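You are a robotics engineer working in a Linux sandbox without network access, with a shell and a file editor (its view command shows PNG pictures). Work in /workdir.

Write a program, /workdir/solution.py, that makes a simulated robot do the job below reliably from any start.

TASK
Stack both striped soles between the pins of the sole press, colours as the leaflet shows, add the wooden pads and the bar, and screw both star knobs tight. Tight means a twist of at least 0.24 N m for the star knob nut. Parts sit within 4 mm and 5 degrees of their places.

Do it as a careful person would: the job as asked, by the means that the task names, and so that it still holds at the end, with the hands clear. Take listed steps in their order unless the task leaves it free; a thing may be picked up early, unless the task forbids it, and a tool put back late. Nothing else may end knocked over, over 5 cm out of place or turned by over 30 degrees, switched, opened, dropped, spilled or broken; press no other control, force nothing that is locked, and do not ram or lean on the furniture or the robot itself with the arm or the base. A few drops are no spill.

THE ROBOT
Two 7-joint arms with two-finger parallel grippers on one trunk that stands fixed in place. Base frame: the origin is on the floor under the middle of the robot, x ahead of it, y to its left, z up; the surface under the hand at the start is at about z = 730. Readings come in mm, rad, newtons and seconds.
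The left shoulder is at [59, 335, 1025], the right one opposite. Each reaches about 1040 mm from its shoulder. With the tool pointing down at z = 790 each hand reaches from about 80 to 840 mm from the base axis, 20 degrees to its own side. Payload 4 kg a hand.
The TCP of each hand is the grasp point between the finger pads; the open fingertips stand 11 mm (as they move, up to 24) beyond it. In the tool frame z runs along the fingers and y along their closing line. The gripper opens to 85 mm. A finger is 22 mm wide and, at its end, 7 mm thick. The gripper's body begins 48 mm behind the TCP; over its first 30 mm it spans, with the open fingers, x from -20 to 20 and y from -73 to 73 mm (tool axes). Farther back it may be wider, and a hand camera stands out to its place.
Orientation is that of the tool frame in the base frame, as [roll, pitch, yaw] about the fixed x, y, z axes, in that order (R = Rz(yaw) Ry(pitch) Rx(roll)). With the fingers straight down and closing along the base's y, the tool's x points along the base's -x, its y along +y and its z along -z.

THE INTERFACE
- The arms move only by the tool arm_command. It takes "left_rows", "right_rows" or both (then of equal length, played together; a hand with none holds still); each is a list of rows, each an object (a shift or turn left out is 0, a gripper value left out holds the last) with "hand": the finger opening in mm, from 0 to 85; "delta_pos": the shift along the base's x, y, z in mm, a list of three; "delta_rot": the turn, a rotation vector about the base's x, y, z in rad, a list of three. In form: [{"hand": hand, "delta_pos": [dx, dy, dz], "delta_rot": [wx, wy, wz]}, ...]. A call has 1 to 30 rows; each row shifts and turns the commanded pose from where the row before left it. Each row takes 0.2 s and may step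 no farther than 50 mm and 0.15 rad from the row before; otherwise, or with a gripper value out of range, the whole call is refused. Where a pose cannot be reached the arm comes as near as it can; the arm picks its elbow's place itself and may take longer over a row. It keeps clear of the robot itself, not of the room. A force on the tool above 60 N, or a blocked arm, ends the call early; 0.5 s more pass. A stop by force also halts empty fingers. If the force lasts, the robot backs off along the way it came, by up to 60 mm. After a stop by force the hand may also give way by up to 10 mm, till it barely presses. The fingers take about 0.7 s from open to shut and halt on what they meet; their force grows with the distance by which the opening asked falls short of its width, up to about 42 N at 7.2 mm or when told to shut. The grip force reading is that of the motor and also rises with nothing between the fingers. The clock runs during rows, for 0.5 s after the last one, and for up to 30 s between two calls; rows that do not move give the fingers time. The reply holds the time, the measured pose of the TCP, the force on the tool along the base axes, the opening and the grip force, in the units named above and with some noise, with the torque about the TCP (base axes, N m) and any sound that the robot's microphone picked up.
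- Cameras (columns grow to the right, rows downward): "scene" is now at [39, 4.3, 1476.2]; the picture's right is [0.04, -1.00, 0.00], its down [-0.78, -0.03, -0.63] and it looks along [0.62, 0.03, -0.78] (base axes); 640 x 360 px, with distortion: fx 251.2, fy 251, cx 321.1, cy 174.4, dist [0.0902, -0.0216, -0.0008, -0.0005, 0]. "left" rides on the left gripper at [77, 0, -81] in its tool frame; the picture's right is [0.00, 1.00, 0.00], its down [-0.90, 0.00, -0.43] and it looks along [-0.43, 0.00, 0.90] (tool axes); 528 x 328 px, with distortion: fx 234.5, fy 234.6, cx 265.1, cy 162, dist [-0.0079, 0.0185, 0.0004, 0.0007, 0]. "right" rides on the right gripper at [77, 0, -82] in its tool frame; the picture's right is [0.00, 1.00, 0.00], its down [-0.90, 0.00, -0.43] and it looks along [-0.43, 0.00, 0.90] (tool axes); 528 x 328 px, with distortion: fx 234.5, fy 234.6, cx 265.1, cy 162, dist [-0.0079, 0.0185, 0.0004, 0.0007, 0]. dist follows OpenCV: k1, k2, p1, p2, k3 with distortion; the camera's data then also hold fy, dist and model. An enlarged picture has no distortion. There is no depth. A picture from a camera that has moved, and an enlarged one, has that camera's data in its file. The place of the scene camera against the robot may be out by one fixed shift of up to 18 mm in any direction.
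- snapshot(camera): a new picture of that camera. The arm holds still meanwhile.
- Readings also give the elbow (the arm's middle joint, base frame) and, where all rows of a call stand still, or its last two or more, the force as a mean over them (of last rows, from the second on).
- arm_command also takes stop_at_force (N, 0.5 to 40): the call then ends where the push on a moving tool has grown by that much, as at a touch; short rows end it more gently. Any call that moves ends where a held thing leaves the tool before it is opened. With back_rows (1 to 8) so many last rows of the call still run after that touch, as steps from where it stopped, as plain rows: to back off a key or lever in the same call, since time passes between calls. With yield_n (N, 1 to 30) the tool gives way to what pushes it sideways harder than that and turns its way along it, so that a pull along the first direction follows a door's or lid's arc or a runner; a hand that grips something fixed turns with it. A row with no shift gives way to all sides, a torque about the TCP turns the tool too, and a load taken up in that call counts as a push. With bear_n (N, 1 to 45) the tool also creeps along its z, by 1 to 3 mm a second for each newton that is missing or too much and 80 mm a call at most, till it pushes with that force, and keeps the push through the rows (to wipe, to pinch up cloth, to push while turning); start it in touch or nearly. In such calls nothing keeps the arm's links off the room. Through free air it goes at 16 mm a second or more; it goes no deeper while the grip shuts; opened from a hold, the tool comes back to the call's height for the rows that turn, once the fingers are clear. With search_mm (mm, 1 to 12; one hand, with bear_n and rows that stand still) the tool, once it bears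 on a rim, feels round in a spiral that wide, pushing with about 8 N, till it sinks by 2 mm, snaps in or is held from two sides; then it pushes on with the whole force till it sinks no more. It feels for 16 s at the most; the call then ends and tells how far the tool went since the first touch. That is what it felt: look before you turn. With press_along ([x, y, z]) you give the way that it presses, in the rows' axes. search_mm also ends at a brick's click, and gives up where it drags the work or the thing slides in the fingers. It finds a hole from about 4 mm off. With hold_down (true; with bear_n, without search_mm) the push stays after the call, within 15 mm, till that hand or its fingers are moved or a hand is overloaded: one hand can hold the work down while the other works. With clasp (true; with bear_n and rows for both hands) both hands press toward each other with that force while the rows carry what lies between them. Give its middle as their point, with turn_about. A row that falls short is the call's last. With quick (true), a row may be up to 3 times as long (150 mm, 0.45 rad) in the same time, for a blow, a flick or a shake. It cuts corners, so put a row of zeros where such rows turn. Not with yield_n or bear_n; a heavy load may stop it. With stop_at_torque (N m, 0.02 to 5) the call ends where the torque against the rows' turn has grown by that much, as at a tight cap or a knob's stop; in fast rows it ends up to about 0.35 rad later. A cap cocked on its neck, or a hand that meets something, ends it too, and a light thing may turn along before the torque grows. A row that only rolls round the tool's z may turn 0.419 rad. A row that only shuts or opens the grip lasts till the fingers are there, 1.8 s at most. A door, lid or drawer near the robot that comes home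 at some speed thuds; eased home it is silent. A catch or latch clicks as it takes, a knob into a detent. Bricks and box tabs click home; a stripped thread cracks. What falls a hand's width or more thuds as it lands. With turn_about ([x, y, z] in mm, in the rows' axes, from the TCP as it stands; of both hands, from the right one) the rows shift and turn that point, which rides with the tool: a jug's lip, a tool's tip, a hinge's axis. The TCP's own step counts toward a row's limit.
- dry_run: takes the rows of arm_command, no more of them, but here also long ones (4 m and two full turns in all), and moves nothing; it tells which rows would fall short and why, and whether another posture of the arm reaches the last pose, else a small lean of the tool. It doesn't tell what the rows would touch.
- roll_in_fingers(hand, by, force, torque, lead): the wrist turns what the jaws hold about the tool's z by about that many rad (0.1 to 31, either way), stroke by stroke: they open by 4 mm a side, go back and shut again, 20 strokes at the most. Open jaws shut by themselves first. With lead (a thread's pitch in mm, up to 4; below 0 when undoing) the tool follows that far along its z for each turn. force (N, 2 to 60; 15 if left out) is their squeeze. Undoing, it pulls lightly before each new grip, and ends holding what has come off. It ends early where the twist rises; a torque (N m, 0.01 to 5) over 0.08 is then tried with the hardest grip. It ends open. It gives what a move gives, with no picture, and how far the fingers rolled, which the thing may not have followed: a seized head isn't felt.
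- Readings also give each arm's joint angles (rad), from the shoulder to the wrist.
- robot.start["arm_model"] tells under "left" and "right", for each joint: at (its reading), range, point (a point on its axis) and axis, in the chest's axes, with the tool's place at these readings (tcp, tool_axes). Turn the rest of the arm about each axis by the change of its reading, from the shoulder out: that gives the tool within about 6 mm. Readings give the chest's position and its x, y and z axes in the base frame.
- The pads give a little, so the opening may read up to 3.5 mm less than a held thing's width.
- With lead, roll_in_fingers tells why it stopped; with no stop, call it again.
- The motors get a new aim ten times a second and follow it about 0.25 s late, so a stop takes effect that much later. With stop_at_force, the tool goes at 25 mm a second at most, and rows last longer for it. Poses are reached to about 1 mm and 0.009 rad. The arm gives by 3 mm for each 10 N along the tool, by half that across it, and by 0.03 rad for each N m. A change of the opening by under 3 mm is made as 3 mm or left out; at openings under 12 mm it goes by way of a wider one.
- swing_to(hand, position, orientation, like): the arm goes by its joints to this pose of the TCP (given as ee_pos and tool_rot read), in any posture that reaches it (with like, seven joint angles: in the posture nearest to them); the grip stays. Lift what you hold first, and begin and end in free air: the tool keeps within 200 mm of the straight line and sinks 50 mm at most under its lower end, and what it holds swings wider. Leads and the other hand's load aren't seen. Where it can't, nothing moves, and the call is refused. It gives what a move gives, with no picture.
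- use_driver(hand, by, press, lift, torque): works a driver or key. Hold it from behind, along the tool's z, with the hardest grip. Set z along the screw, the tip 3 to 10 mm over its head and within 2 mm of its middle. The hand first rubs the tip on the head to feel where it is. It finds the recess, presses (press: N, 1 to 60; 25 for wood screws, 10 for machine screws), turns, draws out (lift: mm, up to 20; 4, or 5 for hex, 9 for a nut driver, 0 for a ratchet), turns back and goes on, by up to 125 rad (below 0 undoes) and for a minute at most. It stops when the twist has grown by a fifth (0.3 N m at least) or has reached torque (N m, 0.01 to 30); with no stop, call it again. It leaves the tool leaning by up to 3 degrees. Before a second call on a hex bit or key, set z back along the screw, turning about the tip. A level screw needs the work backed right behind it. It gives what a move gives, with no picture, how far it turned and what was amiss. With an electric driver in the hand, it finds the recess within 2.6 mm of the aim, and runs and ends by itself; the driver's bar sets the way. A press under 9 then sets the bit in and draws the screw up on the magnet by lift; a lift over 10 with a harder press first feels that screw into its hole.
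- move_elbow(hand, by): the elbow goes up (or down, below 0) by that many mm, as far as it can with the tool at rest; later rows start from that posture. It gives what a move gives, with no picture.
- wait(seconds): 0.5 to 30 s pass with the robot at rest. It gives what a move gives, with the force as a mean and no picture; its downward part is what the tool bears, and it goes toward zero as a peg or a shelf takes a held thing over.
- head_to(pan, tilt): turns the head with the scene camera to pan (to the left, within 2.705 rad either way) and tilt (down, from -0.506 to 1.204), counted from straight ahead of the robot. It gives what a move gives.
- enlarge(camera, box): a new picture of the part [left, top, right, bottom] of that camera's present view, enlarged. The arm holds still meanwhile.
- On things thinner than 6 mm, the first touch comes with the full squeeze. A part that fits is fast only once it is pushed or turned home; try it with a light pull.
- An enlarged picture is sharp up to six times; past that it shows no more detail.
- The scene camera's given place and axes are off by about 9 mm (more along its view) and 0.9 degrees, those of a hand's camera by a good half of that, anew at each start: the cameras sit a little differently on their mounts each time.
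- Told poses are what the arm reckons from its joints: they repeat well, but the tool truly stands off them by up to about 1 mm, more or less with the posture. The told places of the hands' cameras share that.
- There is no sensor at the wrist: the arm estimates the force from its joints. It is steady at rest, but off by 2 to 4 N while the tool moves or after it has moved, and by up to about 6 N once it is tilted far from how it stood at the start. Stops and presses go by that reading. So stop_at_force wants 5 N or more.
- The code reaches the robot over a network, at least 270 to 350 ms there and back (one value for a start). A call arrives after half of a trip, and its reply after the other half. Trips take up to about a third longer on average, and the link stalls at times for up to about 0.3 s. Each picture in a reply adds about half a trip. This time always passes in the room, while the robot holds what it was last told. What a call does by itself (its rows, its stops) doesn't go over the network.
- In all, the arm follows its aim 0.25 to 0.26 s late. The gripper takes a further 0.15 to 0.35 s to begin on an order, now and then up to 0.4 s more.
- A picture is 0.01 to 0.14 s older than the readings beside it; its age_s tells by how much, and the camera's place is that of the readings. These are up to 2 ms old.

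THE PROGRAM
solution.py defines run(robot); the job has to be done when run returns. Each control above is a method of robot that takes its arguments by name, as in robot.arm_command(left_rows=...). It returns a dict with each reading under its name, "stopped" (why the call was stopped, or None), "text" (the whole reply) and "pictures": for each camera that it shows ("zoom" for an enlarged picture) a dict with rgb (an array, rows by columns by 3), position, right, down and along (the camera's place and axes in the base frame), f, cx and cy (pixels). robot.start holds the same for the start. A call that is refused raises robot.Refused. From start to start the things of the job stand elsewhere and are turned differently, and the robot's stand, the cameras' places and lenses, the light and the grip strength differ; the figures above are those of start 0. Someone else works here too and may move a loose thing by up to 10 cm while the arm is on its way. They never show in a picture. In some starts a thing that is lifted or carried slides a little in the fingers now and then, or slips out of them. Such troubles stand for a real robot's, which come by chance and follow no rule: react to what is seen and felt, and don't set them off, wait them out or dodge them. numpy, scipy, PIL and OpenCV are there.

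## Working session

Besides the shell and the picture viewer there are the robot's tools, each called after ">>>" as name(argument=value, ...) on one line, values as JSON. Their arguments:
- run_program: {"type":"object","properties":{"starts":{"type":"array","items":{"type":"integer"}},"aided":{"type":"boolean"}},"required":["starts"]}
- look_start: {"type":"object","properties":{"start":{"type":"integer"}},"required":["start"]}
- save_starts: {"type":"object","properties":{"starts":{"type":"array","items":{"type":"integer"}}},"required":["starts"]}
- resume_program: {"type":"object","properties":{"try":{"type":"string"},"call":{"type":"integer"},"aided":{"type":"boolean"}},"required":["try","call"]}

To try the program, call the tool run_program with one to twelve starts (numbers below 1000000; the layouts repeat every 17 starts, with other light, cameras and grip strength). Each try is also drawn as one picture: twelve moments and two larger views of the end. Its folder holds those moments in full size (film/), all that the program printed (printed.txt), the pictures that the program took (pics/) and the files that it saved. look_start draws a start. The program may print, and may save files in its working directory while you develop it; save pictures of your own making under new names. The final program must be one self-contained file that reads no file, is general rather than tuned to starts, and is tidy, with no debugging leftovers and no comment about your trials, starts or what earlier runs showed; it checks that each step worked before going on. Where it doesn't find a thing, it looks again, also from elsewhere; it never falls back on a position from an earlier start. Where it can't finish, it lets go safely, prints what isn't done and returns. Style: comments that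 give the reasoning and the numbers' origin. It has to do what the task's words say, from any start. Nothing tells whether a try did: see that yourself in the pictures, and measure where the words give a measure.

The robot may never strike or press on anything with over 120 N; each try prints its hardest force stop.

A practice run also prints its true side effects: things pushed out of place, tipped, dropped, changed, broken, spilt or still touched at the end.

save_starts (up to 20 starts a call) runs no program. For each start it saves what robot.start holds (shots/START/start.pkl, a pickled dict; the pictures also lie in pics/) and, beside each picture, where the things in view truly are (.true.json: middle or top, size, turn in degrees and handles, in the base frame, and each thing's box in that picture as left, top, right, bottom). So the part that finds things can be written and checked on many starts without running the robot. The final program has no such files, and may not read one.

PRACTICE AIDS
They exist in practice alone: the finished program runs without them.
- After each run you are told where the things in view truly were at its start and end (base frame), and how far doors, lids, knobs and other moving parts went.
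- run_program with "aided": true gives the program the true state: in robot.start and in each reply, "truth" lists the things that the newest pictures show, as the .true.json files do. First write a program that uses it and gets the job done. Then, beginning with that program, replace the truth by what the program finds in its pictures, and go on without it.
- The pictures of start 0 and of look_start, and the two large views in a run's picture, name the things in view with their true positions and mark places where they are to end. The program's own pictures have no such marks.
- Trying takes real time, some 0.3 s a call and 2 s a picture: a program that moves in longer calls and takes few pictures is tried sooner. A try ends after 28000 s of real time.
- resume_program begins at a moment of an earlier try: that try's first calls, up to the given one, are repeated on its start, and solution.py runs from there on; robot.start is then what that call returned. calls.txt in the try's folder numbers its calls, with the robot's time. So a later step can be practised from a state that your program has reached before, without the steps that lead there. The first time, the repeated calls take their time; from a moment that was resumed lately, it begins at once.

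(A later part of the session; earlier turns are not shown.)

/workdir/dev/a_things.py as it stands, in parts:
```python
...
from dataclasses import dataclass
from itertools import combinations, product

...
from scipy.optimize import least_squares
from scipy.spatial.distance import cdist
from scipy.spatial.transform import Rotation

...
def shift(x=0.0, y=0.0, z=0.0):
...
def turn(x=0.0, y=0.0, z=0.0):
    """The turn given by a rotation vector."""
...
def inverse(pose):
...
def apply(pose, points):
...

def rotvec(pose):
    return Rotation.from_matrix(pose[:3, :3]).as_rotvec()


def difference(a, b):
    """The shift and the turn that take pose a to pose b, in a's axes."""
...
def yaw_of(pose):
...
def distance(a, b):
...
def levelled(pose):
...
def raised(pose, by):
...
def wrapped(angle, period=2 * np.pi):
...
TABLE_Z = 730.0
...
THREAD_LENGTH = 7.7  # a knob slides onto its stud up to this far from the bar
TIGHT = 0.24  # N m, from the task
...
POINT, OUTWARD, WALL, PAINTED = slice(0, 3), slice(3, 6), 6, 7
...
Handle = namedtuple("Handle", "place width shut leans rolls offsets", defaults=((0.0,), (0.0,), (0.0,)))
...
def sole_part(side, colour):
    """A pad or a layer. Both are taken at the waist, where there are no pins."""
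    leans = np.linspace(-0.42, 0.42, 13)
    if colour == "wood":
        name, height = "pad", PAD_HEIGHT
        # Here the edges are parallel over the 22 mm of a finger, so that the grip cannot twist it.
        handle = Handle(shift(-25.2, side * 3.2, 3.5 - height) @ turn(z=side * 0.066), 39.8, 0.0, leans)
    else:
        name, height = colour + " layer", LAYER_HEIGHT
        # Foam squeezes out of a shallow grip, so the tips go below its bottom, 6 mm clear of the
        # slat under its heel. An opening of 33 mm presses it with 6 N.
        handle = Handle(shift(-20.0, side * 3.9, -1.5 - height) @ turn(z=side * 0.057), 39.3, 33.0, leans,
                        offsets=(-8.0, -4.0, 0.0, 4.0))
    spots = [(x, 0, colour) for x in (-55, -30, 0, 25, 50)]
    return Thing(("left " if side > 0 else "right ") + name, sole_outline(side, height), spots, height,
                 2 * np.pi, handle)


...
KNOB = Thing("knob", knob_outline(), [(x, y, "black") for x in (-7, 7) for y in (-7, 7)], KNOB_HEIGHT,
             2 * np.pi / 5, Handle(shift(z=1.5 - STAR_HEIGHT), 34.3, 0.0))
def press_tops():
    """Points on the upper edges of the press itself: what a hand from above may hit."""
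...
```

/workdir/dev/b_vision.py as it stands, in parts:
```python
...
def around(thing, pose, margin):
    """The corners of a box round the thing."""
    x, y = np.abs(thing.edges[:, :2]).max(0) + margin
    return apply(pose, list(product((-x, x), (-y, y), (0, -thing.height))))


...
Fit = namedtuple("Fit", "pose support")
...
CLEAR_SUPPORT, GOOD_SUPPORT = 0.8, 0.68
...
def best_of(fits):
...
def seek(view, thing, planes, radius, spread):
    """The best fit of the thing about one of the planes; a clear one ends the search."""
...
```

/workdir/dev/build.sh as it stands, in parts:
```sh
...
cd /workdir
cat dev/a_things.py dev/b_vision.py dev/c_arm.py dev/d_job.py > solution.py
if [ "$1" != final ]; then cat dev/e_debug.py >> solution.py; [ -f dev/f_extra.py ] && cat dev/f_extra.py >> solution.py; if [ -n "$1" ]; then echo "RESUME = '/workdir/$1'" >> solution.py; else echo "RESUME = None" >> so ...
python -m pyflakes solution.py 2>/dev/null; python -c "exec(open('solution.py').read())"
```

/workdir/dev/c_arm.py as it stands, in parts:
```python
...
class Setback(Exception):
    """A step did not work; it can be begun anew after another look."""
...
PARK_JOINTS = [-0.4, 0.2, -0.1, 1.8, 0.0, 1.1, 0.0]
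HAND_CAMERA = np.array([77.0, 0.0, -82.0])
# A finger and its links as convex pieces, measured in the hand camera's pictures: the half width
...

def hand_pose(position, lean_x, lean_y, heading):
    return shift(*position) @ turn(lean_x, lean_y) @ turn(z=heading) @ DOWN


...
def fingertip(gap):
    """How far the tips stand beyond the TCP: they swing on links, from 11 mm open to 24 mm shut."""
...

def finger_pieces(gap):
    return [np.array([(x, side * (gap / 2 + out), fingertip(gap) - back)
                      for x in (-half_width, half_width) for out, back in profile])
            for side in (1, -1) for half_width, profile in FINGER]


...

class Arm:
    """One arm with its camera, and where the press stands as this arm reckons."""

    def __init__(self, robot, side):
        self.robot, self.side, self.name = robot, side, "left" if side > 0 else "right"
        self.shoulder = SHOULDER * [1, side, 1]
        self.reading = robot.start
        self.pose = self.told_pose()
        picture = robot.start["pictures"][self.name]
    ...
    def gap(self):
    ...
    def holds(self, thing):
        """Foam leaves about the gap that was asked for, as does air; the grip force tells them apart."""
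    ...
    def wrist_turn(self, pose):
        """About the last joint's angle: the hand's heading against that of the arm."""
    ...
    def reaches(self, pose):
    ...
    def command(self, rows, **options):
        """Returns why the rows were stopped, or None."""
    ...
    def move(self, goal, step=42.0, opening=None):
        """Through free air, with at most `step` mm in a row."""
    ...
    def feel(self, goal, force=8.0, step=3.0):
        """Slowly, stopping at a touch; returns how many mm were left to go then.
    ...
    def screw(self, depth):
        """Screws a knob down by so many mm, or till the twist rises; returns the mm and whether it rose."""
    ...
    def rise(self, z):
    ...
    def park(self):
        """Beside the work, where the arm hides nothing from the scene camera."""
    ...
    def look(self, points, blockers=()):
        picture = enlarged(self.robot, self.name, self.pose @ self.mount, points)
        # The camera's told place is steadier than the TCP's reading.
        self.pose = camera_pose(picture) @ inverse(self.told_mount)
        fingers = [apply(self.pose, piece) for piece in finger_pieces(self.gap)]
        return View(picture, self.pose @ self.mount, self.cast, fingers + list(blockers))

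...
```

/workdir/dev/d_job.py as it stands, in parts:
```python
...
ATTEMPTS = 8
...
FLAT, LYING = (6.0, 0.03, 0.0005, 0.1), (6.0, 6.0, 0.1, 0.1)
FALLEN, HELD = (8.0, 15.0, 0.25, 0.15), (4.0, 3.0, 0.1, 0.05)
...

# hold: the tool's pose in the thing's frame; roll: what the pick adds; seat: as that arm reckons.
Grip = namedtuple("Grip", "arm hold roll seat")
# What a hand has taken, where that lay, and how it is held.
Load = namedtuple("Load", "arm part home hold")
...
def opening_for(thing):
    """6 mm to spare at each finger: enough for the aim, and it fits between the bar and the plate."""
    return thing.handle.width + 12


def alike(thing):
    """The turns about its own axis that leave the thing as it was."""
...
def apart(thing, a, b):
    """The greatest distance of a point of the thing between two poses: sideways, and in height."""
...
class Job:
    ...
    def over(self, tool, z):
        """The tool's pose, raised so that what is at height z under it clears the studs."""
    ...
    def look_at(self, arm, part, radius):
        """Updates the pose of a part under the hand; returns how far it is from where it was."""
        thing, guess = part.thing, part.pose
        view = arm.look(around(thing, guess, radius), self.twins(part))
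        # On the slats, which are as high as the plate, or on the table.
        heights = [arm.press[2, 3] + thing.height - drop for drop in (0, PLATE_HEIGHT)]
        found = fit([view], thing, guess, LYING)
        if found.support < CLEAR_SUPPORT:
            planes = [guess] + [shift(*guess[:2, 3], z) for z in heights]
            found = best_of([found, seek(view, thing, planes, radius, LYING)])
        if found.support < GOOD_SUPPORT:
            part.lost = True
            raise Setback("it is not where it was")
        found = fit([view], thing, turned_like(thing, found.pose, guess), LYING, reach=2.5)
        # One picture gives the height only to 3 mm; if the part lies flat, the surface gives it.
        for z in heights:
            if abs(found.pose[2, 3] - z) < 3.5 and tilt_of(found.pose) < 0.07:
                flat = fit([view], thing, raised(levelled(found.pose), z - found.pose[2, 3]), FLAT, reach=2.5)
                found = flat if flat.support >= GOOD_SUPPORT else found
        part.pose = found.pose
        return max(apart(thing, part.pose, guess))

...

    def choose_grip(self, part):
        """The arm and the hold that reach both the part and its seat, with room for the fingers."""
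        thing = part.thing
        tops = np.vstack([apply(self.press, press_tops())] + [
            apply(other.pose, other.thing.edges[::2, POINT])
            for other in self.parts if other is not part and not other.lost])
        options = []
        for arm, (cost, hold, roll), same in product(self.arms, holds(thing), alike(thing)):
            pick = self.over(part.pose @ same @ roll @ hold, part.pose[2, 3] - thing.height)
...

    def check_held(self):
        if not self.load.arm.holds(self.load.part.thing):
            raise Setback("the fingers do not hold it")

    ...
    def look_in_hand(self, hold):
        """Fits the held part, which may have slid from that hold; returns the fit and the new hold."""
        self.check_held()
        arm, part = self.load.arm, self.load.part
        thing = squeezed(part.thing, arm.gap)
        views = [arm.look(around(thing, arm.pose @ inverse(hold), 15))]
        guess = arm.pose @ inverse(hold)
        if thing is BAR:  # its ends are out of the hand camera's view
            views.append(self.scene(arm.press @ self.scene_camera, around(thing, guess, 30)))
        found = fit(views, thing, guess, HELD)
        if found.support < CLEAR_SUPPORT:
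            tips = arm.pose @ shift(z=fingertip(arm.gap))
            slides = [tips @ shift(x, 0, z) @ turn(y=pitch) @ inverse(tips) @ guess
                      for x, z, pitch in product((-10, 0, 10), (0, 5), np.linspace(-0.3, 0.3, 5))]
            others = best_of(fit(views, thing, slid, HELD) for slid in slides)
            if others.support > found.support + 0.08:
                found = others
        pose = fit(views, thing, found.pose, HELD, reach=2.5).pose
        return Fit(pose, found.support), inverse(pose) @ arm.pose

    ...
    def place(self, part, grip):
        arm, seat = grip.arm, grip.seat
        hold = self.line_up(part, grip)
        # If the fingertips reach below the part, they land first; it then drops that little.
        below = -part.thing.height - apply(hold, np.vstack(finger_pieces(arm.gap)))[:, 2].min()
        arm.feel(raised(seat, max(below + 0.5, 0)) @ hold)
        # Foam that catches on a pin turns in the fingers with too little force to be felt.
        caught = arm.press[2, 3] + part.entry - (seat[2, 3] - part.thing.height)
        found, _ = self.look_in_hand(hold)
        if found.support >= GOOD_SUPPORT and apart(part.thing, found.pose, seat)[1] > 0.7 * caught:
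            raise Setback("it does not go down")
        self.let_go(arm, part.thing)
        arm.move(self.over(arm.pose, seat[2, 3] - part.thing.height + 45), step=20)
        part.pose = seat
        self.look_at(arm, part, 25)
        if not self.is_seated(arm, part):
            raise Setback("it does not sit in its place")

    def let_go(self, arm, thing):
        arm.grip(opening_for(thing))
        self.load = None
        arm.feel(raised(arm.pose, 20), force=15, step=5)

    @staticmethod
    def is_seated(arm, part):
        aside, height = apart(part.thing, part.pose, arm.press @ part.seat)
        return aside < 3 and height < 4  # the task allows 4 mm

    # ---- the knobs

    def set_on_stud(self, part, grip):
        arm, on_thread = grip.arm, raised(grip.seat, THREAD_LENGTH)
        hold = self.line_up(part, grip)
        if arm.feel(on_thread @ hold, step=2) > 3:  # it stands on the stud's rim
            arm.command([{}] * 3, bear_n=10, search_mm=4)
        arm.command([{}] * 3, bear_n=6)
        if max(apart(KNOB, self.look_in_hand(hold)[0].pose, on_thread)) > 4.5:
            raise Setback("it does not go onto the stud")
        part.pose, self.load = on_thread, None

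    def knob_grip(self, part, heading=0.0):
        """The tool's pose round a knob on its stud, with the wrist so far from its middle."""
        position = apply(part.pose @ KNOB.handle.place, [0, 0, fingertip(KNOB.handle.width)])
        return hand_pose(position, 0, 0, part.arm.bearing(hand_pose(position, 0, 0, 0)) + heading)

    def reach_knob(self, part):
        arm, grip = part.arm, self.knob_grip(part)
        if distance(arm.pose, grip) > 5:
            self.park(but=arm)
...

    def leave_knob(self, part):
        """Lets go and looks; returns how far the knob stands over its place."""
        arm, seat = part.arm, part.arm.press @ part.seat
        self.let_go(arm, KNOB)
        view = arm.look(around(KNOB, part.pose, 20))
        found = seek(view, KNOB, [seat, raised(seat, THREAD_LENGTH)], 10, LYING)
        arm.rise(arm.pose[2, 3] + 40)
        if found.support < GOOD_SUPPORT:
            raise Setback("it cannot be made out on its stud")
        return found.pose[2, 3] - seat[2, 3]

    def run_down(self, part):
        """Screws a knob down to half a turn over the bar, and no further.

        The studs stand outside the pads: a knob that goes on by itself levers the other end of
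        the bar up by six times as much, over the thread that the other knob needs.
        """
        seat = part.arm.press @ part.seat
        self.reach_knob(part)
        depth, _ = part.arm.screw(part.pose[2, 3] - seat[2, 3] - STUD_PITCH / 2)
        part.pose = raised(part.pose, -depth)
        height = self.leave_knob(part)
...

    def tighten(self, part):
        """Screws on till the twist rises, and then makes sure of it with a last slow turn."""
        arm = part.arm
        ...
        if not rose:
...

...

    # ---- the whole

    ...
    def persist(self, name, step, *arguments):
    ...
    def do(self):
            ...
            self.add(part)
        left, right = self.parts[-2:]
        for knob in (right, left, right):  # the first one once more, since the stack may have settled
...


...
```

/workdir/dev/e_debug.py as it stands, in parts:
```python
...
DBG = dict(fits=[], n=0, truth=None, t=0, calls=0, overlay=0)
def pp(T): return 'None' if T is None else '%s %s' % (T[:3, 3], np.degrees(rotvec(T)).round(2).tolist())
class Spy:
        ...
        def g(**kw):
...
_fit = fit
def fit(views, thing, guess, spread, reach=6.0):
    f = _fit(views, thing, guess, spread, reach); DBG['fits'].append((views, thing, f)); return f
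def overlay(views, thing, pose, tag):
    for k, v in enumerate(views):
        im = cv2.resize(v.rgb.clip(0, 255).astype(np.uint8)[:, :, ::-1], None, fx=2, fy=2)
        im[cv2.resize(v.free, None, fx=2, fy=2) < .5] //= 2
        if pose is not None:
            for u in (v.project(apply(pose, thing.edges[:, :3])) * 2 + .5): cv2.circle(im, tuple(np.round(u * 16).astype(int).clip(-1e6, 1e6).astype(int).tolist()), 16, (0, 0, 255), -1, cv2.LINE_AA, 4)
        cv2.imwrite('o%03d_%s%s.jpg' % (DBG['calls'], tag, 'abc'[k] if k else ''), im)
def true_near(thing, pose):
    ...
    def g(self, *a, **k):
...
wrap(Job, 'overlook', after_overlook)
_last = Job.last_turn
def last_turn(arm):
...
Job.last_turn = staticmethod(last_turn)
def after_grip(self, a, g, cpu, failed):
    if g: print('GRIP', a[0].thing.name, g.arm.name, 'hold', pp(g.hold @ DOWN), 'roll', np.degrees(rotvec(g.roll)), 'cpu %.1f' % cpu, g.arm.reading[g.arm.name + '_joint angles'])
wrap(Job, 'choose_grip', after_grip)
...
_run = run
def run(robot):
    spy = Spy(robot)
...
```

```bash
cd /workdir && for s in 5 14; do echo "#### $s"; grep -v "^  *$" runs/018_start$s/printed.txt | sed -n '/== bar/,/== left knob/p' | cut -c1-260; done;  grep -v "^  *$" runs/018_start5/printed.txt | sed -n '/== right pad/,/== bar/p' | cut -c1-260
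```

```text
#### 5
== bar at call 362 t 744
GRIP bar left hold [ 0.  11.2 14.7] [-21.56, -21.56, -88.11] roll [-0. -4.  0.] cpu 0.1 [-0.944, 0.243, -0.555, 1.819, 0.141, 1.126, -0.065]
      free [795.   52.3 744.2] [-0.32, -3.15, 6.96] 0.93
  [366 t757] look bar sup 0.95 n3 [795.1  51.9 744.6] [-0.0, -0.0, 6.95] err [1.1 0.9 0.6] true yaw -83.0 tilt 0  | seat [144.6  22.6 -56.2]
      free [795.2  49.3 745.1] [1.56, -1.26, 7.09] 0.96
  [368 t760] look bar sup 0.98 n3 [795.1  50.8 744.6] [0.0, 0.0, 7.0] err [ 1.1 -0.2  0.6] true yaw -83.0 tilt 0  | seat [144.6  21.6 -56.2]
  [375 t772] hand bar sup 0.79 n32 [650.7  31.1 848.3] [0.55, 0.7, -0.55] err [ 0.6 -0.8 -0.7] true yaw -90.0 tilt 1 | hold [-0.6 10.6 15.9] [-20.85, -22.67, -87.98] gap 26.0 f 23.5 | seat [ 0.4  1.4 47.7]
  [378 t776] hand bar sup 0.83 n2 [649.9  30.  837.6] [0.11, 0.49, -0.09] err [-0.1  0.1 -0.4] true yaw -90.0 tilt 1 | hold [-0.7 10.7 15.5] [-20.62, -22.89, -88.02] gap 26.0 f 24.3 | seat [-0.4  0.3 37. ]
  [381 t781] hand bar sup 0.80 n2 [649.8  30.3 800.4] [-0.34, -2.15, -0.07] err [ 0.1 -0.7  0.4] true yaw -90.0 tilt 1 | hold [-0.  10.6 15.1] [-21.9, -21.51, -87.64] gap 26.0 f 23.6 | seat [-0.6  0.5 -0.2]
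  [385 t787] look bar sup 0.94 n2 [650.2  32.5 805.6] [0.87, -2.11, -0.18] err [0.5 1.6 6.6] true yaw -90.0 tilt 0  | seat [-0.1  2.7  5. ]
The bar: it does not sit in its place.
GRIP bar right hold [-0.   0.  11.7] [-0.0, -0.0, 90.0] roll [-0. -0.  0.] cpu 0.4 [-0.623, 0.206, -0.159, 1.822, 0.035, 1.121, 0.052]
  [389 t798] look bar sup 0.98 n2 [649.   33.5 803.9] [0.48, -2.38, -0.29] err [-0.7  2.5  4.9] true yaw -90.0 tilt 0  | seat [-0.8  2.6  2.4]
  [391 t800] look bar sup 0.96 n2 [648.8  33.4 803.4] [0.47, 0.37, -0.26] err [-1.3  2.4  4.4] true yaw -90.0 tilt 0  | seat [-1.   2.5  1.9]
  [398 t810] hand bar sup 0.87 n2 [649.1  29.1 847.7] [-0.51, -0.76, -0.84] err [-0.8  1.   0.7] true yaw -91.0 tilt 1 | hold [ 1.1  2.  14.6] [0.83, 0.35, 90.11] gap 26.0 f 24.2 | seat [-0.7 -1.8 46.2]
  [401 t812] hand bar sup 0.87 n2 [649.4  31.1 838.5] [-0.03, 0.02, -0.35] err [-0.6  1.1  1.5] true yaw -90.0 tilt 1 | hold [ 1.1  1.8 14.2] [0.72, 0.22, 90.13] gap 26.0 f 24.0 | seat [-0.3  0.2 37. ]
  [404 t818] hand bar sup 0.85 n2 [649.   30.9 802.2] [-0.0, -1.26, -0.3] err [-0.9  0.9  1.2] true yaw -90.0 tilt 1 | hold [ 1.5  1.9 13.6] [1.71, 1.28, 90.07] gap 26.0 f 24.1 | seat [-0.8  0.   0.8]
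  [408 t823] look bar sup 0.98 n2 [649.4  31.7 803.3] [0.62, -1.34, -0.37] err [-0.5  1.8  4.3] true yaw -90.0 tilt 0  | seat [-0.4  0.8  1.8]
== left knob at call 408 t 823
#### 14
== bar at call 310 t 614
GRIP bar left hold [ 0.   7.6 13.9] [-14.39, -14.39, -89.16] roll [0. 0. 0.] cpu 0.3 [-0.236, 0.194, 0.314, 1.841, -0.07, 1.122, 0.175]
      free [725.9  -8.9 744.2] [0.17, 0.09, 5.2] 0.97
  [314 t628] look bar sup 0.97 n3 [725.9  -8.3 743.8] [-0.0, -0.0, 5.2] err [ 0.9  1.7 -0.2] true yaw -85.0 tilt 0  | seat [175.4  12.2 -56.1]
      free [725.2  -8.4 746.1] [-0.66, -0.09, 5.23] 1.00
  [316 t631] look bar sup 1.00 n3 [725.3  -8.4 743.8] [-0.0, -0.0, 5.22] err [ 0.3  1.6 -0.2] true yaw -85.0 tilt 0  | seat [174.8  12.2 -56.1]
  [323 t644] hand bar sup 0.85 n2 [549.7 -20.1 847.3] [0.05, -1.45, 0.07] err [-0.1 -0.1 -1.7] true yaw -90.0 tilt 0 | hold [ 0.8  8.  16.5] [-15.33, -13.27, -89.13] gap 25.9 f 42.8 | seat [-0.6 -0.2 47.5]
  [326 t647] hand bar sup 0.84 n2 [550.6 -20.1 837.4] [-0.19, -0.6, 0.02] err [ 0.6 -0.1 -1.6] true yaw -90.0 tilt 1 | hold [ 0.9  7.8 16. ] [-15.6, -13.0, -89.06] gap 25.9 f 42.4 | seat [ 0.2 -0.1 37.6]
  [329 t652] hand bar sup 0.79 n32 [550.5 -19.6 800. ] [-0.1, 0.66, -0.41] err [ 0.4  0.4 -1. ] true yaw -90.0 tilt 1 | hold [ 0.6  7.8 15.3] [-14.96, -13.64, -89.19] gap 25.9 f 42.9 | seat [0.1 0.3 0.2]
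  [333 t658] look bar sup 1.00 n2 [551.  -17.7 802.7] [-0.49, -3.86, -0.28] err [0.4 2.2 3.7] true yaw -90.0 tilt 0  | seat [0.6 2.2 2.9]
The bar: it does not sit in its place.
GRIP bar left hold [ 0.  -0.  11.7] [-0.0, 0.0, -90.0] roll [0. 0. 0.] cpu 0.7 [0.272, 0.805, -0.332, 1.365, -0.077, 0.874, 1.127]
  [336 t663] look bar sup 0.94 n2 [550.7 -22.5 801.2] [0.04, -2.34, -0.3] err [ 0.  -2.5  2.2] true yaw -90.0 tilt 0  | seat [ 0.3 -2.6  1.4]
== left knob at call 336 t 663
== right pad at call 275 t 556
GRIP right pad right hold [-22.   -3.4  13.6] [12.33, -0.41, 175.8] roll [0. 0. 0.] cpu 0.0 [-0.855, 0.22, -0.436, 1.824, 0.101, 1.119, -0.012]
      free [ 735.4 -140.7  756.6] [1.14, -2.95, -169.97] 1.00
  [279 t565] look right pad sup 0.97 n3 [ 736.2 -140.7  757.5] [0.01, -0.0, -169.8] err [0.2 1.3 1.5] true yaw 100.0 tilt 0  | seat [  87.6 -123.3  -30.3]
      free [ 735.2 -140.9  757.1] [0.53, -1.87, -169.83] 1.00
  [281 t568] look right pad sup 1.00 n3 [ 735.6 -141.   757.5] [0.01, -0.0, -169.76] err [-0.4  1.   1.5] true yaw 100.0 tilt 0  | seat [  87.  -123.5  -30.3]
  [287 t584] hand right pad sup 0.82 n2 [651.2 -18.3 849.7] [-3.96, 1.97, -0.61] err [-0.  -0.8  0.7] true yaw -90.0 tilt 0 | hold [-23.3  -3.6  13.3] [9.7, -6.38, 176.51] gap 39.6 f 23.4 | seat [ 1.8 -1.6 62.1]
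  [290 t589] hand right pad sup 0.76 n32 [648.7 -16.2 804.8] [-3.34, 0.48, -0.54] err [-0.3 -0.6  0.8] true yaw -90.0 tilt 4 | hold [-22.9  -4.6  12.9] [8.8, -11.27, 176.47] gap 39.6 f 23.4 | seat [-0.7  0.6 17.3]
  [293 t595] hand right pad sup 0.77 n32 [649.  -17.  805.3] [-1.91, 2.28, 0.27] err [-1.3 -1.3  1.4] true yaw -90.0 tilt 7 | hold [-22.9  -4.4  10.6] [5.46, -14.16, 175.93] gap 39.6 f 23.8 | seat [-0.4 -0.3 17.8]
  [296 t601] hand right pad sup 0.87 n32 [650.5 -16.3 802.6] [4.65, -3.09, -1.25] err [-0.1 -0.7  0.6] true yaw -90.0 tilt 10 | hold [-23.3  -4.   14. ] [10.17, -7.08, 176.79] gap 39.6 f 23.7 | seat [ 1.1  0.5 15. ]
  [299 t607] hand right pad sup 0.76 n32 [649.3 -16.9 805.5] [-3.6, 1.78, -0.16] err [-1.  -0.4  0.5] true yaw -90.0 tilt 4 | hold [-23.4  -4.7  12.4] [7.51, -12.69, 176.41] gap 39.6 f 23.3 | seat [-0.2 -0.2 18. ]
  [302 t613] hand right pad sup 0.75 n32 [649.6 -16.6 804.4] [1.6, -1.17, -0.52] err [-0.3 -0.4  0.4] true yaw -90.0 tilt 8 | hold [-23.3  -4.4  13.4] [9.23, -9.57, 176.62] gap 39.6 f 23.8 | seat [ 0.1  0.2 16.8]
  [304 t616] hand right pad sup 0.86 n32 [647.8 -18.3 792.7] [12.04, -4.68, -0.1] err [-1.6  0.2  3.9] true yaw -90.0 tilt 6 | hold [-20.6  -1.1  12.5] [15.56, 9.15, 174.88] gap 39.6 f 23.9 | seat [-1.6 -1.5  5.2]
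The right pad: it does not go down.
GRIP right pad right hold [-23.6  -3.3  13. ] [6.17, -0.2, 176.11] roll [0. 0. 0.] cpu 0.0 [0.251, 1.19, -0.386, 0.466, 0.489, 1.447, -0.311]
      free [ 736.8 -141.   756.5] [1.1, -2.44, -169.1] 1.00
  [312 t639] look right pad sup 1.00 n3 [ 737.6 -140.9  757.5] [0.01, -0.0, -169.08] err [-0.4  1.1  1.5] true yaw 101.0 tilt 0  | seat [  89.  -123.4  -30.3]
      free [ 736.9 -140.7  757. ] [0.4, -2.05, -169.15] 1.00
  [314 t642] look right pad sup 1.00 n3 [ 737.2 -140.7  757.5] [0.01, -0.0, -169.04] err [-0.8  1.3  1.5] true yaw 101.0 tilt 0  | seat [  88.6 -123.3  -30.3]
  [320 t658] hand right pad sup 0.77 n32 [651.2 -17.9 850.2] [-4.99, 1.94, -0.63] err [-0.1 -0.5  1.2] true yaw -90.0 tilt 0 | hold [-24.5  -3.8  12. ] [2.97, -7.58, 176.14] gap 39.6 f 23.5 | seat [ 1.8 -1.2 62.6]
  [323 t663] hand right pad sup 0.82 n32 [649.9 -16.3 804.5] [4.89, -1.57, -0.3] err [0.1 0.3 1.5] true yaw -90.0 tilt 5 | hold [-24.4  -2.5  12.5] [5.56, 0.33, 176.17] gap 39.6 f 23.4 | seat [ 0.5  0.4 16.9]
  [326 t669] hand right pad sup 0.83 n32 [649.6 -16.9 805.9] [1.75, -0.91, -0.15] err [0.7 0.3 1.9] true yaw -90.0 tilt 1 | hold [-24.2  -2.1  12.2] [6.24, 2.69, 175.91] gap 39.6 f 23.8 | seat [ 0.2 -0.1 18.4]
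  [328 t671] hand right pad sup 0.85 n32 [647.6 -17.  804.5] [0.85, -0.92, -0.68] err [-1.3  0.1  2.5] true yaw -90.0 tilt 2 | hold [-22.3  -1.9  12.5] [7.65, 4.1, 175.99] gap 39.6 f 22.9 | seat [-1.9 -0.2 17. ]
  [330 t673] hand right pad sup 0.78 n32 [650.3 -16.4 802.8] [-4.92, 2.39, -0.06] err [ 0.  -0.   0.9] true yaw -90.0 tilt 3 | hold [-24.5  -3.1  12.3] [4.52, -3.46, 176.16] gap 39.6 f 24.3 | seat [ 0.9  0.4 15.3]
  [333 t679] hand right pad sup 0.75 n32 [650.3 -16.9 803.9] [-4.81, 1.36, -0.81] err [ 0.1 -0.5 -0.1] true yaw -90.0 tilt 2 | hold [-24.9  -4.4  12.7] [2.49, -10.55, 176.47] gap 39.6 f 23.6 | seat [ 0.9 -0.1 16.3]
  [336 t685] hand right pad sup 0.77 n32 [648.9 -16.7 806.4] [5.2, -1.01, 0.01] err [-0.9 -0.1  2.4] true yaw -90.0 tilt 7 | hold [-24.1  -2.8  11.1] [3.93, -2.62, 175.82] gap 39.6 f 24.0 | seat [-0.5  0.1 18.8]
The right pad: it cannot be lined up.
GRIP right pad right hold [-23.6  -3.3  13. ] [6.17, -0.2, 176.11] roll [0. 0. 0.] cpu 0.0 [0.237, 1.248, -0.365, 0.316, 0.384, 1.555, -0.241]
      free [ 736.1 -141.4  756.8] [0.84, -1.2, -169.87] 1.00
  [346 t713] look right pad sup 1.00 n3 [ 736.7 -141.3  757.5] [0.01, 0.0, -169.84] err [-0.3  1.7  1.5] true yaw 100.0 tilt 0  | seat [  88.1 -123.9  -30.3]
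      free [ 735.8 -141.2  756.9] [0.4, -1.61, -169.86] 1.00
  [348 t715] look right pad sup 1.00 n3 [ 736.2 -141.2  757.5] [0.01, -0.0, -169.76] err [-0.8  1.8  1.5] true yaw 100.0 tilt 0  | seat [  87.6 -123.8  -30.3]
  [354 t731] hand right pad sup 0.88 n32 [651.5 -15.8 850.8] [1.96, 0.03, 0.2] err [ 0.5 -0.6  2.8] true yaw -90.0 tilt 0 | hold [-24.8  -2.1  12.5] [5.88, 2.85, 175.39] gap 40.0 f 23.3 | seat [ 2.1  0.9 63.2]
  [356 t735] hand right pad sup 0.85 n32 [649.5 -16.5 804.3] [-2.2, 0.19, -0.22] err [-0.6 -0.8  2.3] true yaw -90.0 tilt 2 | hold [-24.9  -2.6  12.7] [5.39, -0.21, 175.5] gap 40.0 f 23.4 | seat [ 0.   0.3 16.8]
  [358 t739] hand right pad sup 0.77 n32 [649.5 -16.9 786.6] [-5.31, 1.88, -0.84] err [-0.7 -0.5  0.7] true yaw -90.0 tilt 0 | hold [-25.3  -4.1  13.1] [3.28, -8.57, 175.88] gap 40.0 f 23.6 | seat [ 0.1 -0.1 -0.9]
  [362 t744] look right pad sup 0.86 n2 [649.5 -16.6 787.1] [0.88, -0.09, -0.72] err [-0.5  0.5  1.1] true yaw -90.0 tilt 0  | seat [ 0.1  0.2 -0.5]
== bar at call 362 t 744
```

```bash
cd /workdir && python dev/mont.py runs/018_start5/o287_hand.jpg runs/018_start5/o290_hand.jpg runs/018_start5/o385_look.jpg runs/018_start5/o375_hand.jpg; cat dev/mont.py
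```

```text
import sys,cv2,numpy as np
def mont(ims,cols=3,size=(528,328),out='/workdir/tmp/all.png',labels=None):
    a=[]
    for i,im in enumerate(ims):
        l=labels[i] if labels else str(i)
        if isinstance(im,str): l=im.split('/')[-1][:-4]; im=cv2.imread(im)
        im=cv2.resize(np.ascontiguousarray(im),size,interpolation=cv2.INTER_AREA if im.shape[1]>size[0] else cv2.INTER_LINEAR); cv2.putText(im,l,(5,16),0,0.5,(0,0,255),1); a.append(im)
    while len(a)%cols: a.append(a[0]*0)
    cv2.imwrite(out,np.vstack([np.hstack(a[i:i+cols]) for i in range(0,len(a),cols)]))
if __name__=='__main__': mont(sys.argv[1:])
```

View /workdir/tmp/all.png

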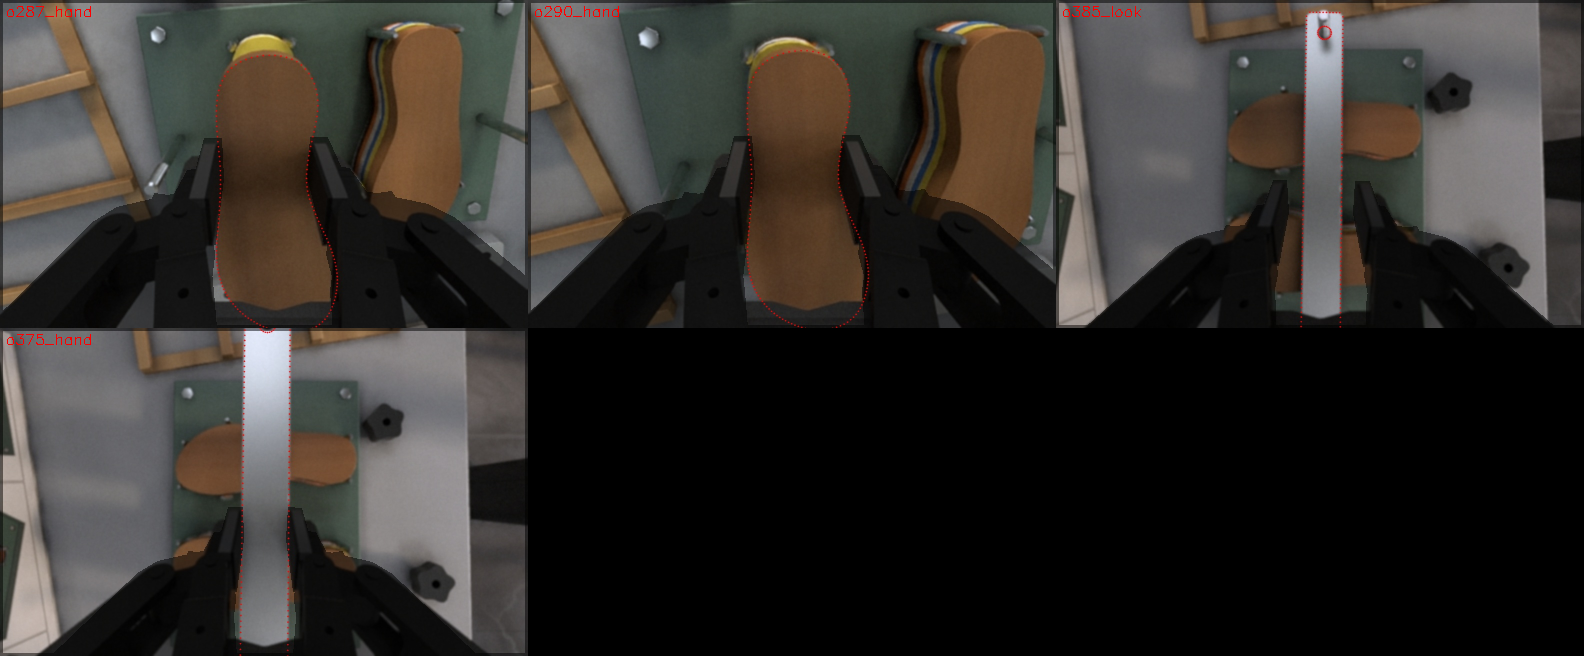

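```bash
cd /workdir && rm dev/f_extra.py && cp -r dev tmp/dev_v1 && python - <<'EOF'
import re
def sub(f, a, b, n=1):
    s = open(f).read(); assert s.count(a) == n, (f, a, s.count(a)); open(f, 'w').write(s.replace(a, b))
A, B, C, D = 'dev/a_things.py', 'dev/b_vision.py', 'dev/c_arm.py', 'dev/d_job.py'
sub(A, '''        # Foam squeezes out of a shallow grip, so the tips go below its bottom, 6 mm clear of the
        # slat under its heel. An opening of 33 mm presses it with 6 N.
        handle = Handle(shift(-20.0, side * 3.9, -1.5 - height) @ turn(z=side * 0.057), 39.3, 33.0, leans,
                        offsets=(-8.0, -4.0, 0.0, 4.0))
''', '''        # Foam squeezes out of a shallow grip, so the tips go below its bottom, 3 mm clear of the
        # slat under its heel. On so thin a thing the jaws first shut with their full force, to
        # 28 mm. Asked for more than that, they spring back and may lose it; 28 mm holds with 16 N.
        handle = Handle(shift(-23.2, side * 3.4, -1.5 - height) @ turn(z=side * 0.066), 39.8, 28.0, leans)
''')

sub(B, '''def fit(views, thing, guess, spread, reach=6.0):
    """Refines a pose. `spread` is how far the guess may be off: (xy, z, tilt, yaw).

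    The support is the share of the visible outline that has an edge where it should.
    """
    xy, z, tilt, yaw = spread
    stiffness = np.diag(1 / np.array([xy, xy, z, tilt, tilt, yaw, 0.15]) ** 2)
''', '''def fit(views, thing, guess, spread, reach=6.0, locked=(0, 0, 0)):
    """Refines a pose. `spread` is how far the guess may be off: (xy, z, tilt, yaw).

    `locked` is an axis of the thing about which it cannot have turned. The support is the share
    of the visible outline that has an edge where it should.
    """
    xy, z, tilt, yaw = spread
    stiffness = np.diag(1 / np.array([xy, xy, z, tilt, tilt, yaw, 0.15]) ** 2)
    stiffness[3:6, 3:6] += np.outer(locked, locked) / 0.001 ** 2
''')
sub(B, '''    return apply(pose, list(product((-x, x), (-y, y), (0, -thing.height))))
''', '''    return apply(pose, corners_of((-x, -y, -thing.height), (x, y, 0)))
''')
sub(A, '''def rotvec(pose):''', '''def corners_of(low, high):
    return np.array(list(product(*zip(low, high))))


def rotvec(pose):''')
sub(A, 'from itertools import combinations, product', 'from itertools import product')
sub(A, 'from scipy.spatial.distance import cdist\n', '')

s = open(C).read()
a, b = s.index('HAND_CAMERA = '), s.index('def hand_pose')
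s = s[:a] + '''# The hand as boxes, measured in the hand camera's pictures. A finger and its links: the half width
# along x, from and to how far outward of the pad's face, from and to how far back from the tip.
FINGER = ((11, 0, 7.5, 0, 38), (8, 7, 14, 18, 40), (12, 0, 34, 38, 50), (12, 0, 46, 50, 90), (20, -5, 15, 47, 80))
PALM = ((-24, -37, -90), (24, 37, -47))
HAND_CAMERA = ((49, -28, -110), (105, 28, -54))  # round a 42 mm cube that stands askew


''' + s[b:]
a, b = s.index('def finger_pieces'), s.index('class Arm:')
s = s[:a] + '''def gripper_boxes(gap):
    """The fingers and the palm in the tool frame, each box as its lowest and its highest corner."""
    tip = fingertip(gap)
    return [np.sort([(-half_width, side * (gap / 2 + inner), tip - front),
                     (half_width, side * (gap / 2 + outer), tip - back)], axis=0)
            for side in (1, -1) for half_width, inner, outer, front, back in FINGER] + [np.array(PALM)]


def columns(tops):
    """Points, 5 mm apart, all the way from the tops down to the table."""
    points = np.vstack([tops - [0, 0, depth] for depth in np.arange(0, tops[:, 2].max() - TABLE_Z, 5)])
    return points[points[:, 2] > TABLE_Z]


def clearance(boxes, tool, points, asides=(0.0,)):
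    """How close the hand's boxes come to the points, for each shift of it along the closing line."""
    local = apply(inverse(tool), points)
    least = np.full(len(asides), np.inf)
    for low, high in boxes:
        near = local[((low - 10 < local) & (local < high + 10)).all(1)]
        near = near - np.outer(asides, [0, 1, 0])[:, None]
        gaps = np.linalg.norm(near - np.clip(near, low, high), axis=2)
        least = np.minimum(least, gaps.min(1, initial=np.inf))
    return least


''' + s[b:]
open(C, 'w').write(s)
sub(C, "        fingers = [apply(self.pose, piece) for piece in finger_pieces(self.gap)]\n", "        fingers = [apply(self.pose, corners_of(*box)) for box in gripper_boxes(self.gap)]\n")

sub(D, '''# hold: the tool's pose in the thing's frame; roll: what the pick adds; seat: as that arm reckons.
Grip = namedtuple("Grip", "arm hold roll seat")''', '''# hold: the tool's pose in the thing's frame; askew: what the pick adds to that in a tight place,
# and what the thing gives way by when the fingers shut; seat: as that arm reckons.
Grip = namedtuple("Grip", "arm hold askew seat")''')
sub(D, '''    """6 mm to spare at each finger: enough for the aim, and it fits between the bar and the plate."""''',
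       '''    """6 mm to spare at each finger: enough for the aim, and clear of the things next to it."""''')
s = open(D).read()
a, b = s.index("        # One picture gives the height only"), s.index("        part.pose = found.pose\n        return max(apart")
s = s[:a] + '''        # One picture gives the height only to a few mm; if the part lies flat, the surface gives it.
        z = min(heights + [(arm.press @ part.seat)[2, 3]], key=lambda z: abs(found.pose[2, 3] - z))
        level = raised(levelled(found.pose), z - found.pose[2, 3])
        if apart(thing, found.pose, level)[1] < 10:
            flat = fit([view], thing, level, FLAT, reach=3)
            if flat.support >= max(found.support - 0.12, GOOD_SUPPORT):
                found = flat
''' + s[b:]
a, b = s.index("    def choose_grip"), s.index("    def check_held")
s = s[:a] + '''    def grips(self, part):
        """Every arm and hold that reach both the part and its seat, as (cost, grip)."""
        thing = part.thing
        for arm, (cost, hold, roll), same in product(self.arms, holds(thing), alike(thing)):
            pick = self.over(part.pose @ same @ roll @ hold, part.pose[2, 3] - thing.height)
            if not arm.reaches(pick):
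                continue
            for seat in (arm.press @ part.seat @ other for other in alike(thing)):
                place = self.over(seat @ same @ hold, seat[2, 3] - thing.height)
                if arm.reaches(place):
                    effort = 0.3 * (abs(arm.wrist_turn(pick)) + abs(arm.wrist_turn(place)))
                    yield cost + effort + (arm.side == -part.side), Grip(arm, same @ hold, same @ roll @ same.T, seat)

    def choose_grip(self, part):
        """The cheapest grip, counting in what it lacks of 5 mm of room round the open hand."""
        obstacles = columns(np.vstack([apply(self.press, press_tops())] + [
            apply(other.pose, other.thing.edges[::2, POINT]) for other in self.parts if not other.lost]))
        at_part, at_seat = (obstacles[np.linalg.norm((obstacles - pose[:3, 3])[:, :2], axis=1) < 150]
                            for pose in (part.pose, self.press @ part.seat))
        boxes = gripper_boxes(opening_for(part.thing)) + [np.array(HAND_CAMERA)]
        # The bar may lie only 10 mm from the plate. Off centre, one finger fits into that gap.
        asides = np.linspace(-5, 5, 21)
        best, least = None, np.inf
        for cost, grip in sorted(self.grips(part), key=lambda option: option[0]):
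            if cost >= least:
                break
            rooms = clearance(boxes, part.pose @ grip.askew @ grip.hold, at_part, asides)
            aside = np.argmax(np.minimum(rooms, 4) - 0.01 * abs(asides))
            room = min(rooms[aside], clearance(boxes, grip.seat @ grip.hold, at_seat)[0])
            cost += 0.25 * max(5 - room, 0) ** 2 + 10 * (room < 0.5)
            if cost < least:
                off_centre = grip.hold @ shift(y=asides[aside]) @ inverse(grip.hold)
                best, least = grip._replace(askew=grip.askew @ off_centre), cost
        if best is None:
            part.lost = True
            raise Setback("it lies out of reach")
        return best

    def approach(self, part):
        """Brings a hand over the part, until a look confirms the pose that the grip was chosen for."""
        grip = self.choose_grip(part)
        for _ in range(5):
            self.park(but=grip.arm)
            grip.arm.move(self.over(part.pose @ grip.askew @ grip.hold, part.pose[2, 3] - part.thing.height),
                          opening=opening_for(part.thing))
            self.look_at(grip.arm, part, 110)
            # The first choice went by the scene camera's picture, which is less exact.
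            grip, former = self.choose_grip(part), grip
            if grip.arm is former.arm and np.linalg.norm(difference(grip.hold, former.hold)[3:]) < 0.5:
                break
        return grip

    @staticmethod
    def reach_round(arm, goal, height):
        """Lowers the open fingers round a thing; after a touch, once more a little to each side."""
        for aside in (0.0, 1.2, -1.2):
            aim = goal @ shift(y=aside)
            if aside:
                arm.move(raised(aim, height + 5))
            short = arm.feel(aim)
            if short <= 3:
                if short:  # the tips stand on what the thing lies on, and shutting pushes them out further
                    arm.move(raised(arm.pose, 2))
                return
        raise Setback("the fingers met something")

    def pick(self, part, grip):
        arm, thing = grip.arm, part.thing
        above = part.pose @ grip.askew @ grip.hold
        if distance(arm.pose, self.over(above, part.pose[2, 3] - thing.height)) > 8:
            arm.move(self.over(above, part.pose[2, 3] - thing.height))
        arm.move(raised(above, thing.height + 14), step=20)
        if self.look_at(arm, part, 25) > 8:
            raise Setback("it has moved")
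        home = part.pose @ grip.askew
        self.reach_round(arm, home @ grip.hold, thing.height)
        arm.grip(thing.handle.shut)
        self.load = Load(arm, part, home, inverse(home) @ arm.pose)
        self.check_held()
        if arm.feel(raised(arm.pose, 12), force=20):
            raise Setback("it does not come along")
        arm.move(self.over(arm.pose, part.pose[2, 3] - thing.height + 12), step=20)
        self.check_held()

''' + s[b:]
a, b = s.index("        found = fit(views, thing, guess, HELD)\n"), s.index("        return Fit(pose, found.support), inverse(pose) @ arm.pose")
s = s[:a] + '''        # Between flat pads it can slide and tip about the closing line, but not roll.
        locked = np.cross(hold[:3, 1], [0, 0, 1])
        found = fit(views, thing, guess, HELD, locked=locked)
        if found.support < CLEAR_SUPPORT:
            tips = arm.pose @ shift(z=fingertip(arm.gap))
            slides = [tips @ shift(x, 0, z) @ turn(y=pitch) @ inverse(tips) @ guess
                      for x, z, pitch in product((-10, 0, 10), (0, 5), np.linspace(-0.3, 0.3, 5))]
            others = best_of(fit(views, thing, slid, HELD, locked=locked) for slid in slides)
            if others.support > found.support + 0.08:
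                found = others
        pose = fit(views, thing, found.pose, HELD, reach=2.5, locked=locked).pose
''' + s[b:]
s = s.replace("        below = -part.thing.height - apply(hold, np.vstack(finger_pieces(arm.gap)))[:, 2].min()\n",
 "        tips = corners_of((-11, -arm.gap / 2, 0), (11, arm.gap / 2, fingertip(arm.gap)))\n        below = -part.thing.height - apply(hold, tips)[:, 2].min()\n")
a, b = s.index("    def leave_knob"), s.index("    def run_down")
s = s[:a] + '''    @staticmethod
    def see_knob(part):
        seat = part.arm.press @ part.seat
        view = part.arm.look(around(KNOB, part.pose, 20))
        found = seek(view, KNOB, [seat, raised(seat, THREAD_LENGTH)], 10, LYING)
        if found.support < GOOD_SUPPORT:
            raise Setback("it cannot be made out on its stud")
        return found.pose

    def leave_knob(self, part):
        """Lets go and looks; returns how far the knob stands over its place."""
        arm = part.arm
        self.let_go(arm, KNOB)
        height = (self.see_knob(part) - arm.press @ part.seat)[2, 3]
        arm.rise(arm.pose[2, 3] + 40)
        return height

''' + s[b:]
a, b = s.index("    def tighten"), s.index("    # ---- the whole")
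s = s[:a] + '''    def try_knob(self, part):
        """Twists a knob slowly, with twice what is asked at most; returns its turn and the twist.

        The reading scatters by 0.1 N m, hence the means. It also holds up to 0.15 N m of the joint's
        own friction, hence the idle steps in the same direction.
        """
        arm = part.arm

        def step(angle):
            arm.command([{"delta_rot": [0.0, 0.0, -angle]}, {}])
            return arm.twist

        arm.move(self.knob_grip(part, heading=0.3), opening=opening_for(KNOB))
        idle = np.mean([step(0.02) for _ in range(7)][1:])
        arm.grip(0)
        before = self.see_knob(part)
        twists = [0.0] * 5
        # On a seated knob the twist grows by 0.1 N m for each 0.01 rad: small steps near the end.
        while len(twists) < 25 and np.mean(twists[-5:]) < 2 * TIGHT:
            twists.append(step(0.005 if np.mean(twists[-2:]) > 1.5 * TIGHT else 0.015) - idle)
        turned = wrapped(yaw_of(before) - yaw_of(self.see_knob(part)), KNOB.period)
        arm.grip(opening_for(KNOB))
        return turned, np.mean(twists[-5:])

    def tighten(self, part):
        """Screws on till a measured twist no longer turns the knob; returns whether it had to be turned.

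        The wrist's own stop is not proof enough: the reading's scatter sets it off, too.
        """
        part.pose = part.arm.press @ part.seat
        self.reach_knob(part)
        for attempt in range(ATTEMPTS):
            turned, twist = self.try_knob(part)
            if turned < 0.05 and twist > 1.25 * TIGHT:  # the pictures give the turn to 0.01 rad
                break
            if turned > 0.15:
                part.arm.screw(2.0)
        else:
            raise Setback(f"it does not get tight; its twist is {twist:.2f} N m")
        if abs(self.leave_knob(part)) > 4:
            raise Setback("it is not in its place")
        print(f"The {part.name} holds a twist of {twist:.2f} N m.")
        return attempt > 0

''' + s[b:]
a, b = s.index("        left, right = self.parts[-2:]"), s.index("def run(robot)")
s = s[:a] + '''        # Each knob tips the bar under the other one: take turns till one is found tight as it is.
        left, right = self.parts[-2:]
        for knob, other in ((right, left), (left, right)) * 3:
            knob.done = False
            turned = self.persist(knob.name, self.tighten, knob)
            knob.done = True
            if other.done and not turned:
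                break


''' + s[b:]
open(D, 'w').write(s)

E = 'dev/e_debug.py'
sub(E, '''def fit(views, thing, guess, spread, reach=6.0):
    f = _fit(views, thing, guess, spread, reach);''', '''def fit(views, thing, guess, spread, reach=6.0, **k):
    f = _fit(views, thing, guess, spread, reach, **k);''')
s = open(E).read()
a, b = s.index("_last = Job.last_turn"), s.index("def after_grip")
s = s[:a] + '''_try = Job.try_knob
def try_knob(self, part):
    arm = part.arm; log = []; cmd = arm.command; DBG['fits'] = []
    def c(rows, **k): r = cmd(rows, **k); log.append(round(arm.twist, 2)); return r
    arm.command = c
    try: t = _try(self, part)
    finally: del arm.command
    print('   TWIST [%d] %s turned %.3f twist %.2f' % (DBG['calls'], part.name, *t), log[1:8], log[9:-1], ['%.2f' % x[2].support for x in DBG['fits']], true_near(KNOB, part.pose)); return t
Job.try_knob = try_knob
''' + s[b:]
s = s.replace("'roll', np.degrees(rotvec(g.roll))", "'askew', pp(g.askew)")
open(E, 'w').write(s)
EOF
dev/build.sh; grep -n "roll\b" dev/d_job.py | head -20
```

```text
67:    """Every way to hold the thing, as (cost, hold, roll); upright and in the middle costs nothing."""
70:    for flip, lean, roll, offset in product((0, np.pi), handle.leans, handle.rolls, handle.offsets):
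73:            (opening_for(thing) / 2 + 7.5) * np.sin(abs(roll)) - (tip - open_tip), 0)
76:        yield 4 * abs(lean) + 25 * abs(roll) + abs(offset) / 20, hold, tips @ turn(x=roll) @ inverse(tips)
202:        for arm, (cost, hold, roll), same in product(self.arms, holds(thing), alike(thing)):
203:            pick = self.over(part.pose @ same @ roll @ hold, part.pose[2, 3] - thing.height)
210:                    yield cost + effort + (arm.side == -part.side), Grip(arm, same @ hold, same @ roll @ same.T, seat)
298:        # Between flat pads it can slide and tip about the closing line, but not roll.
```

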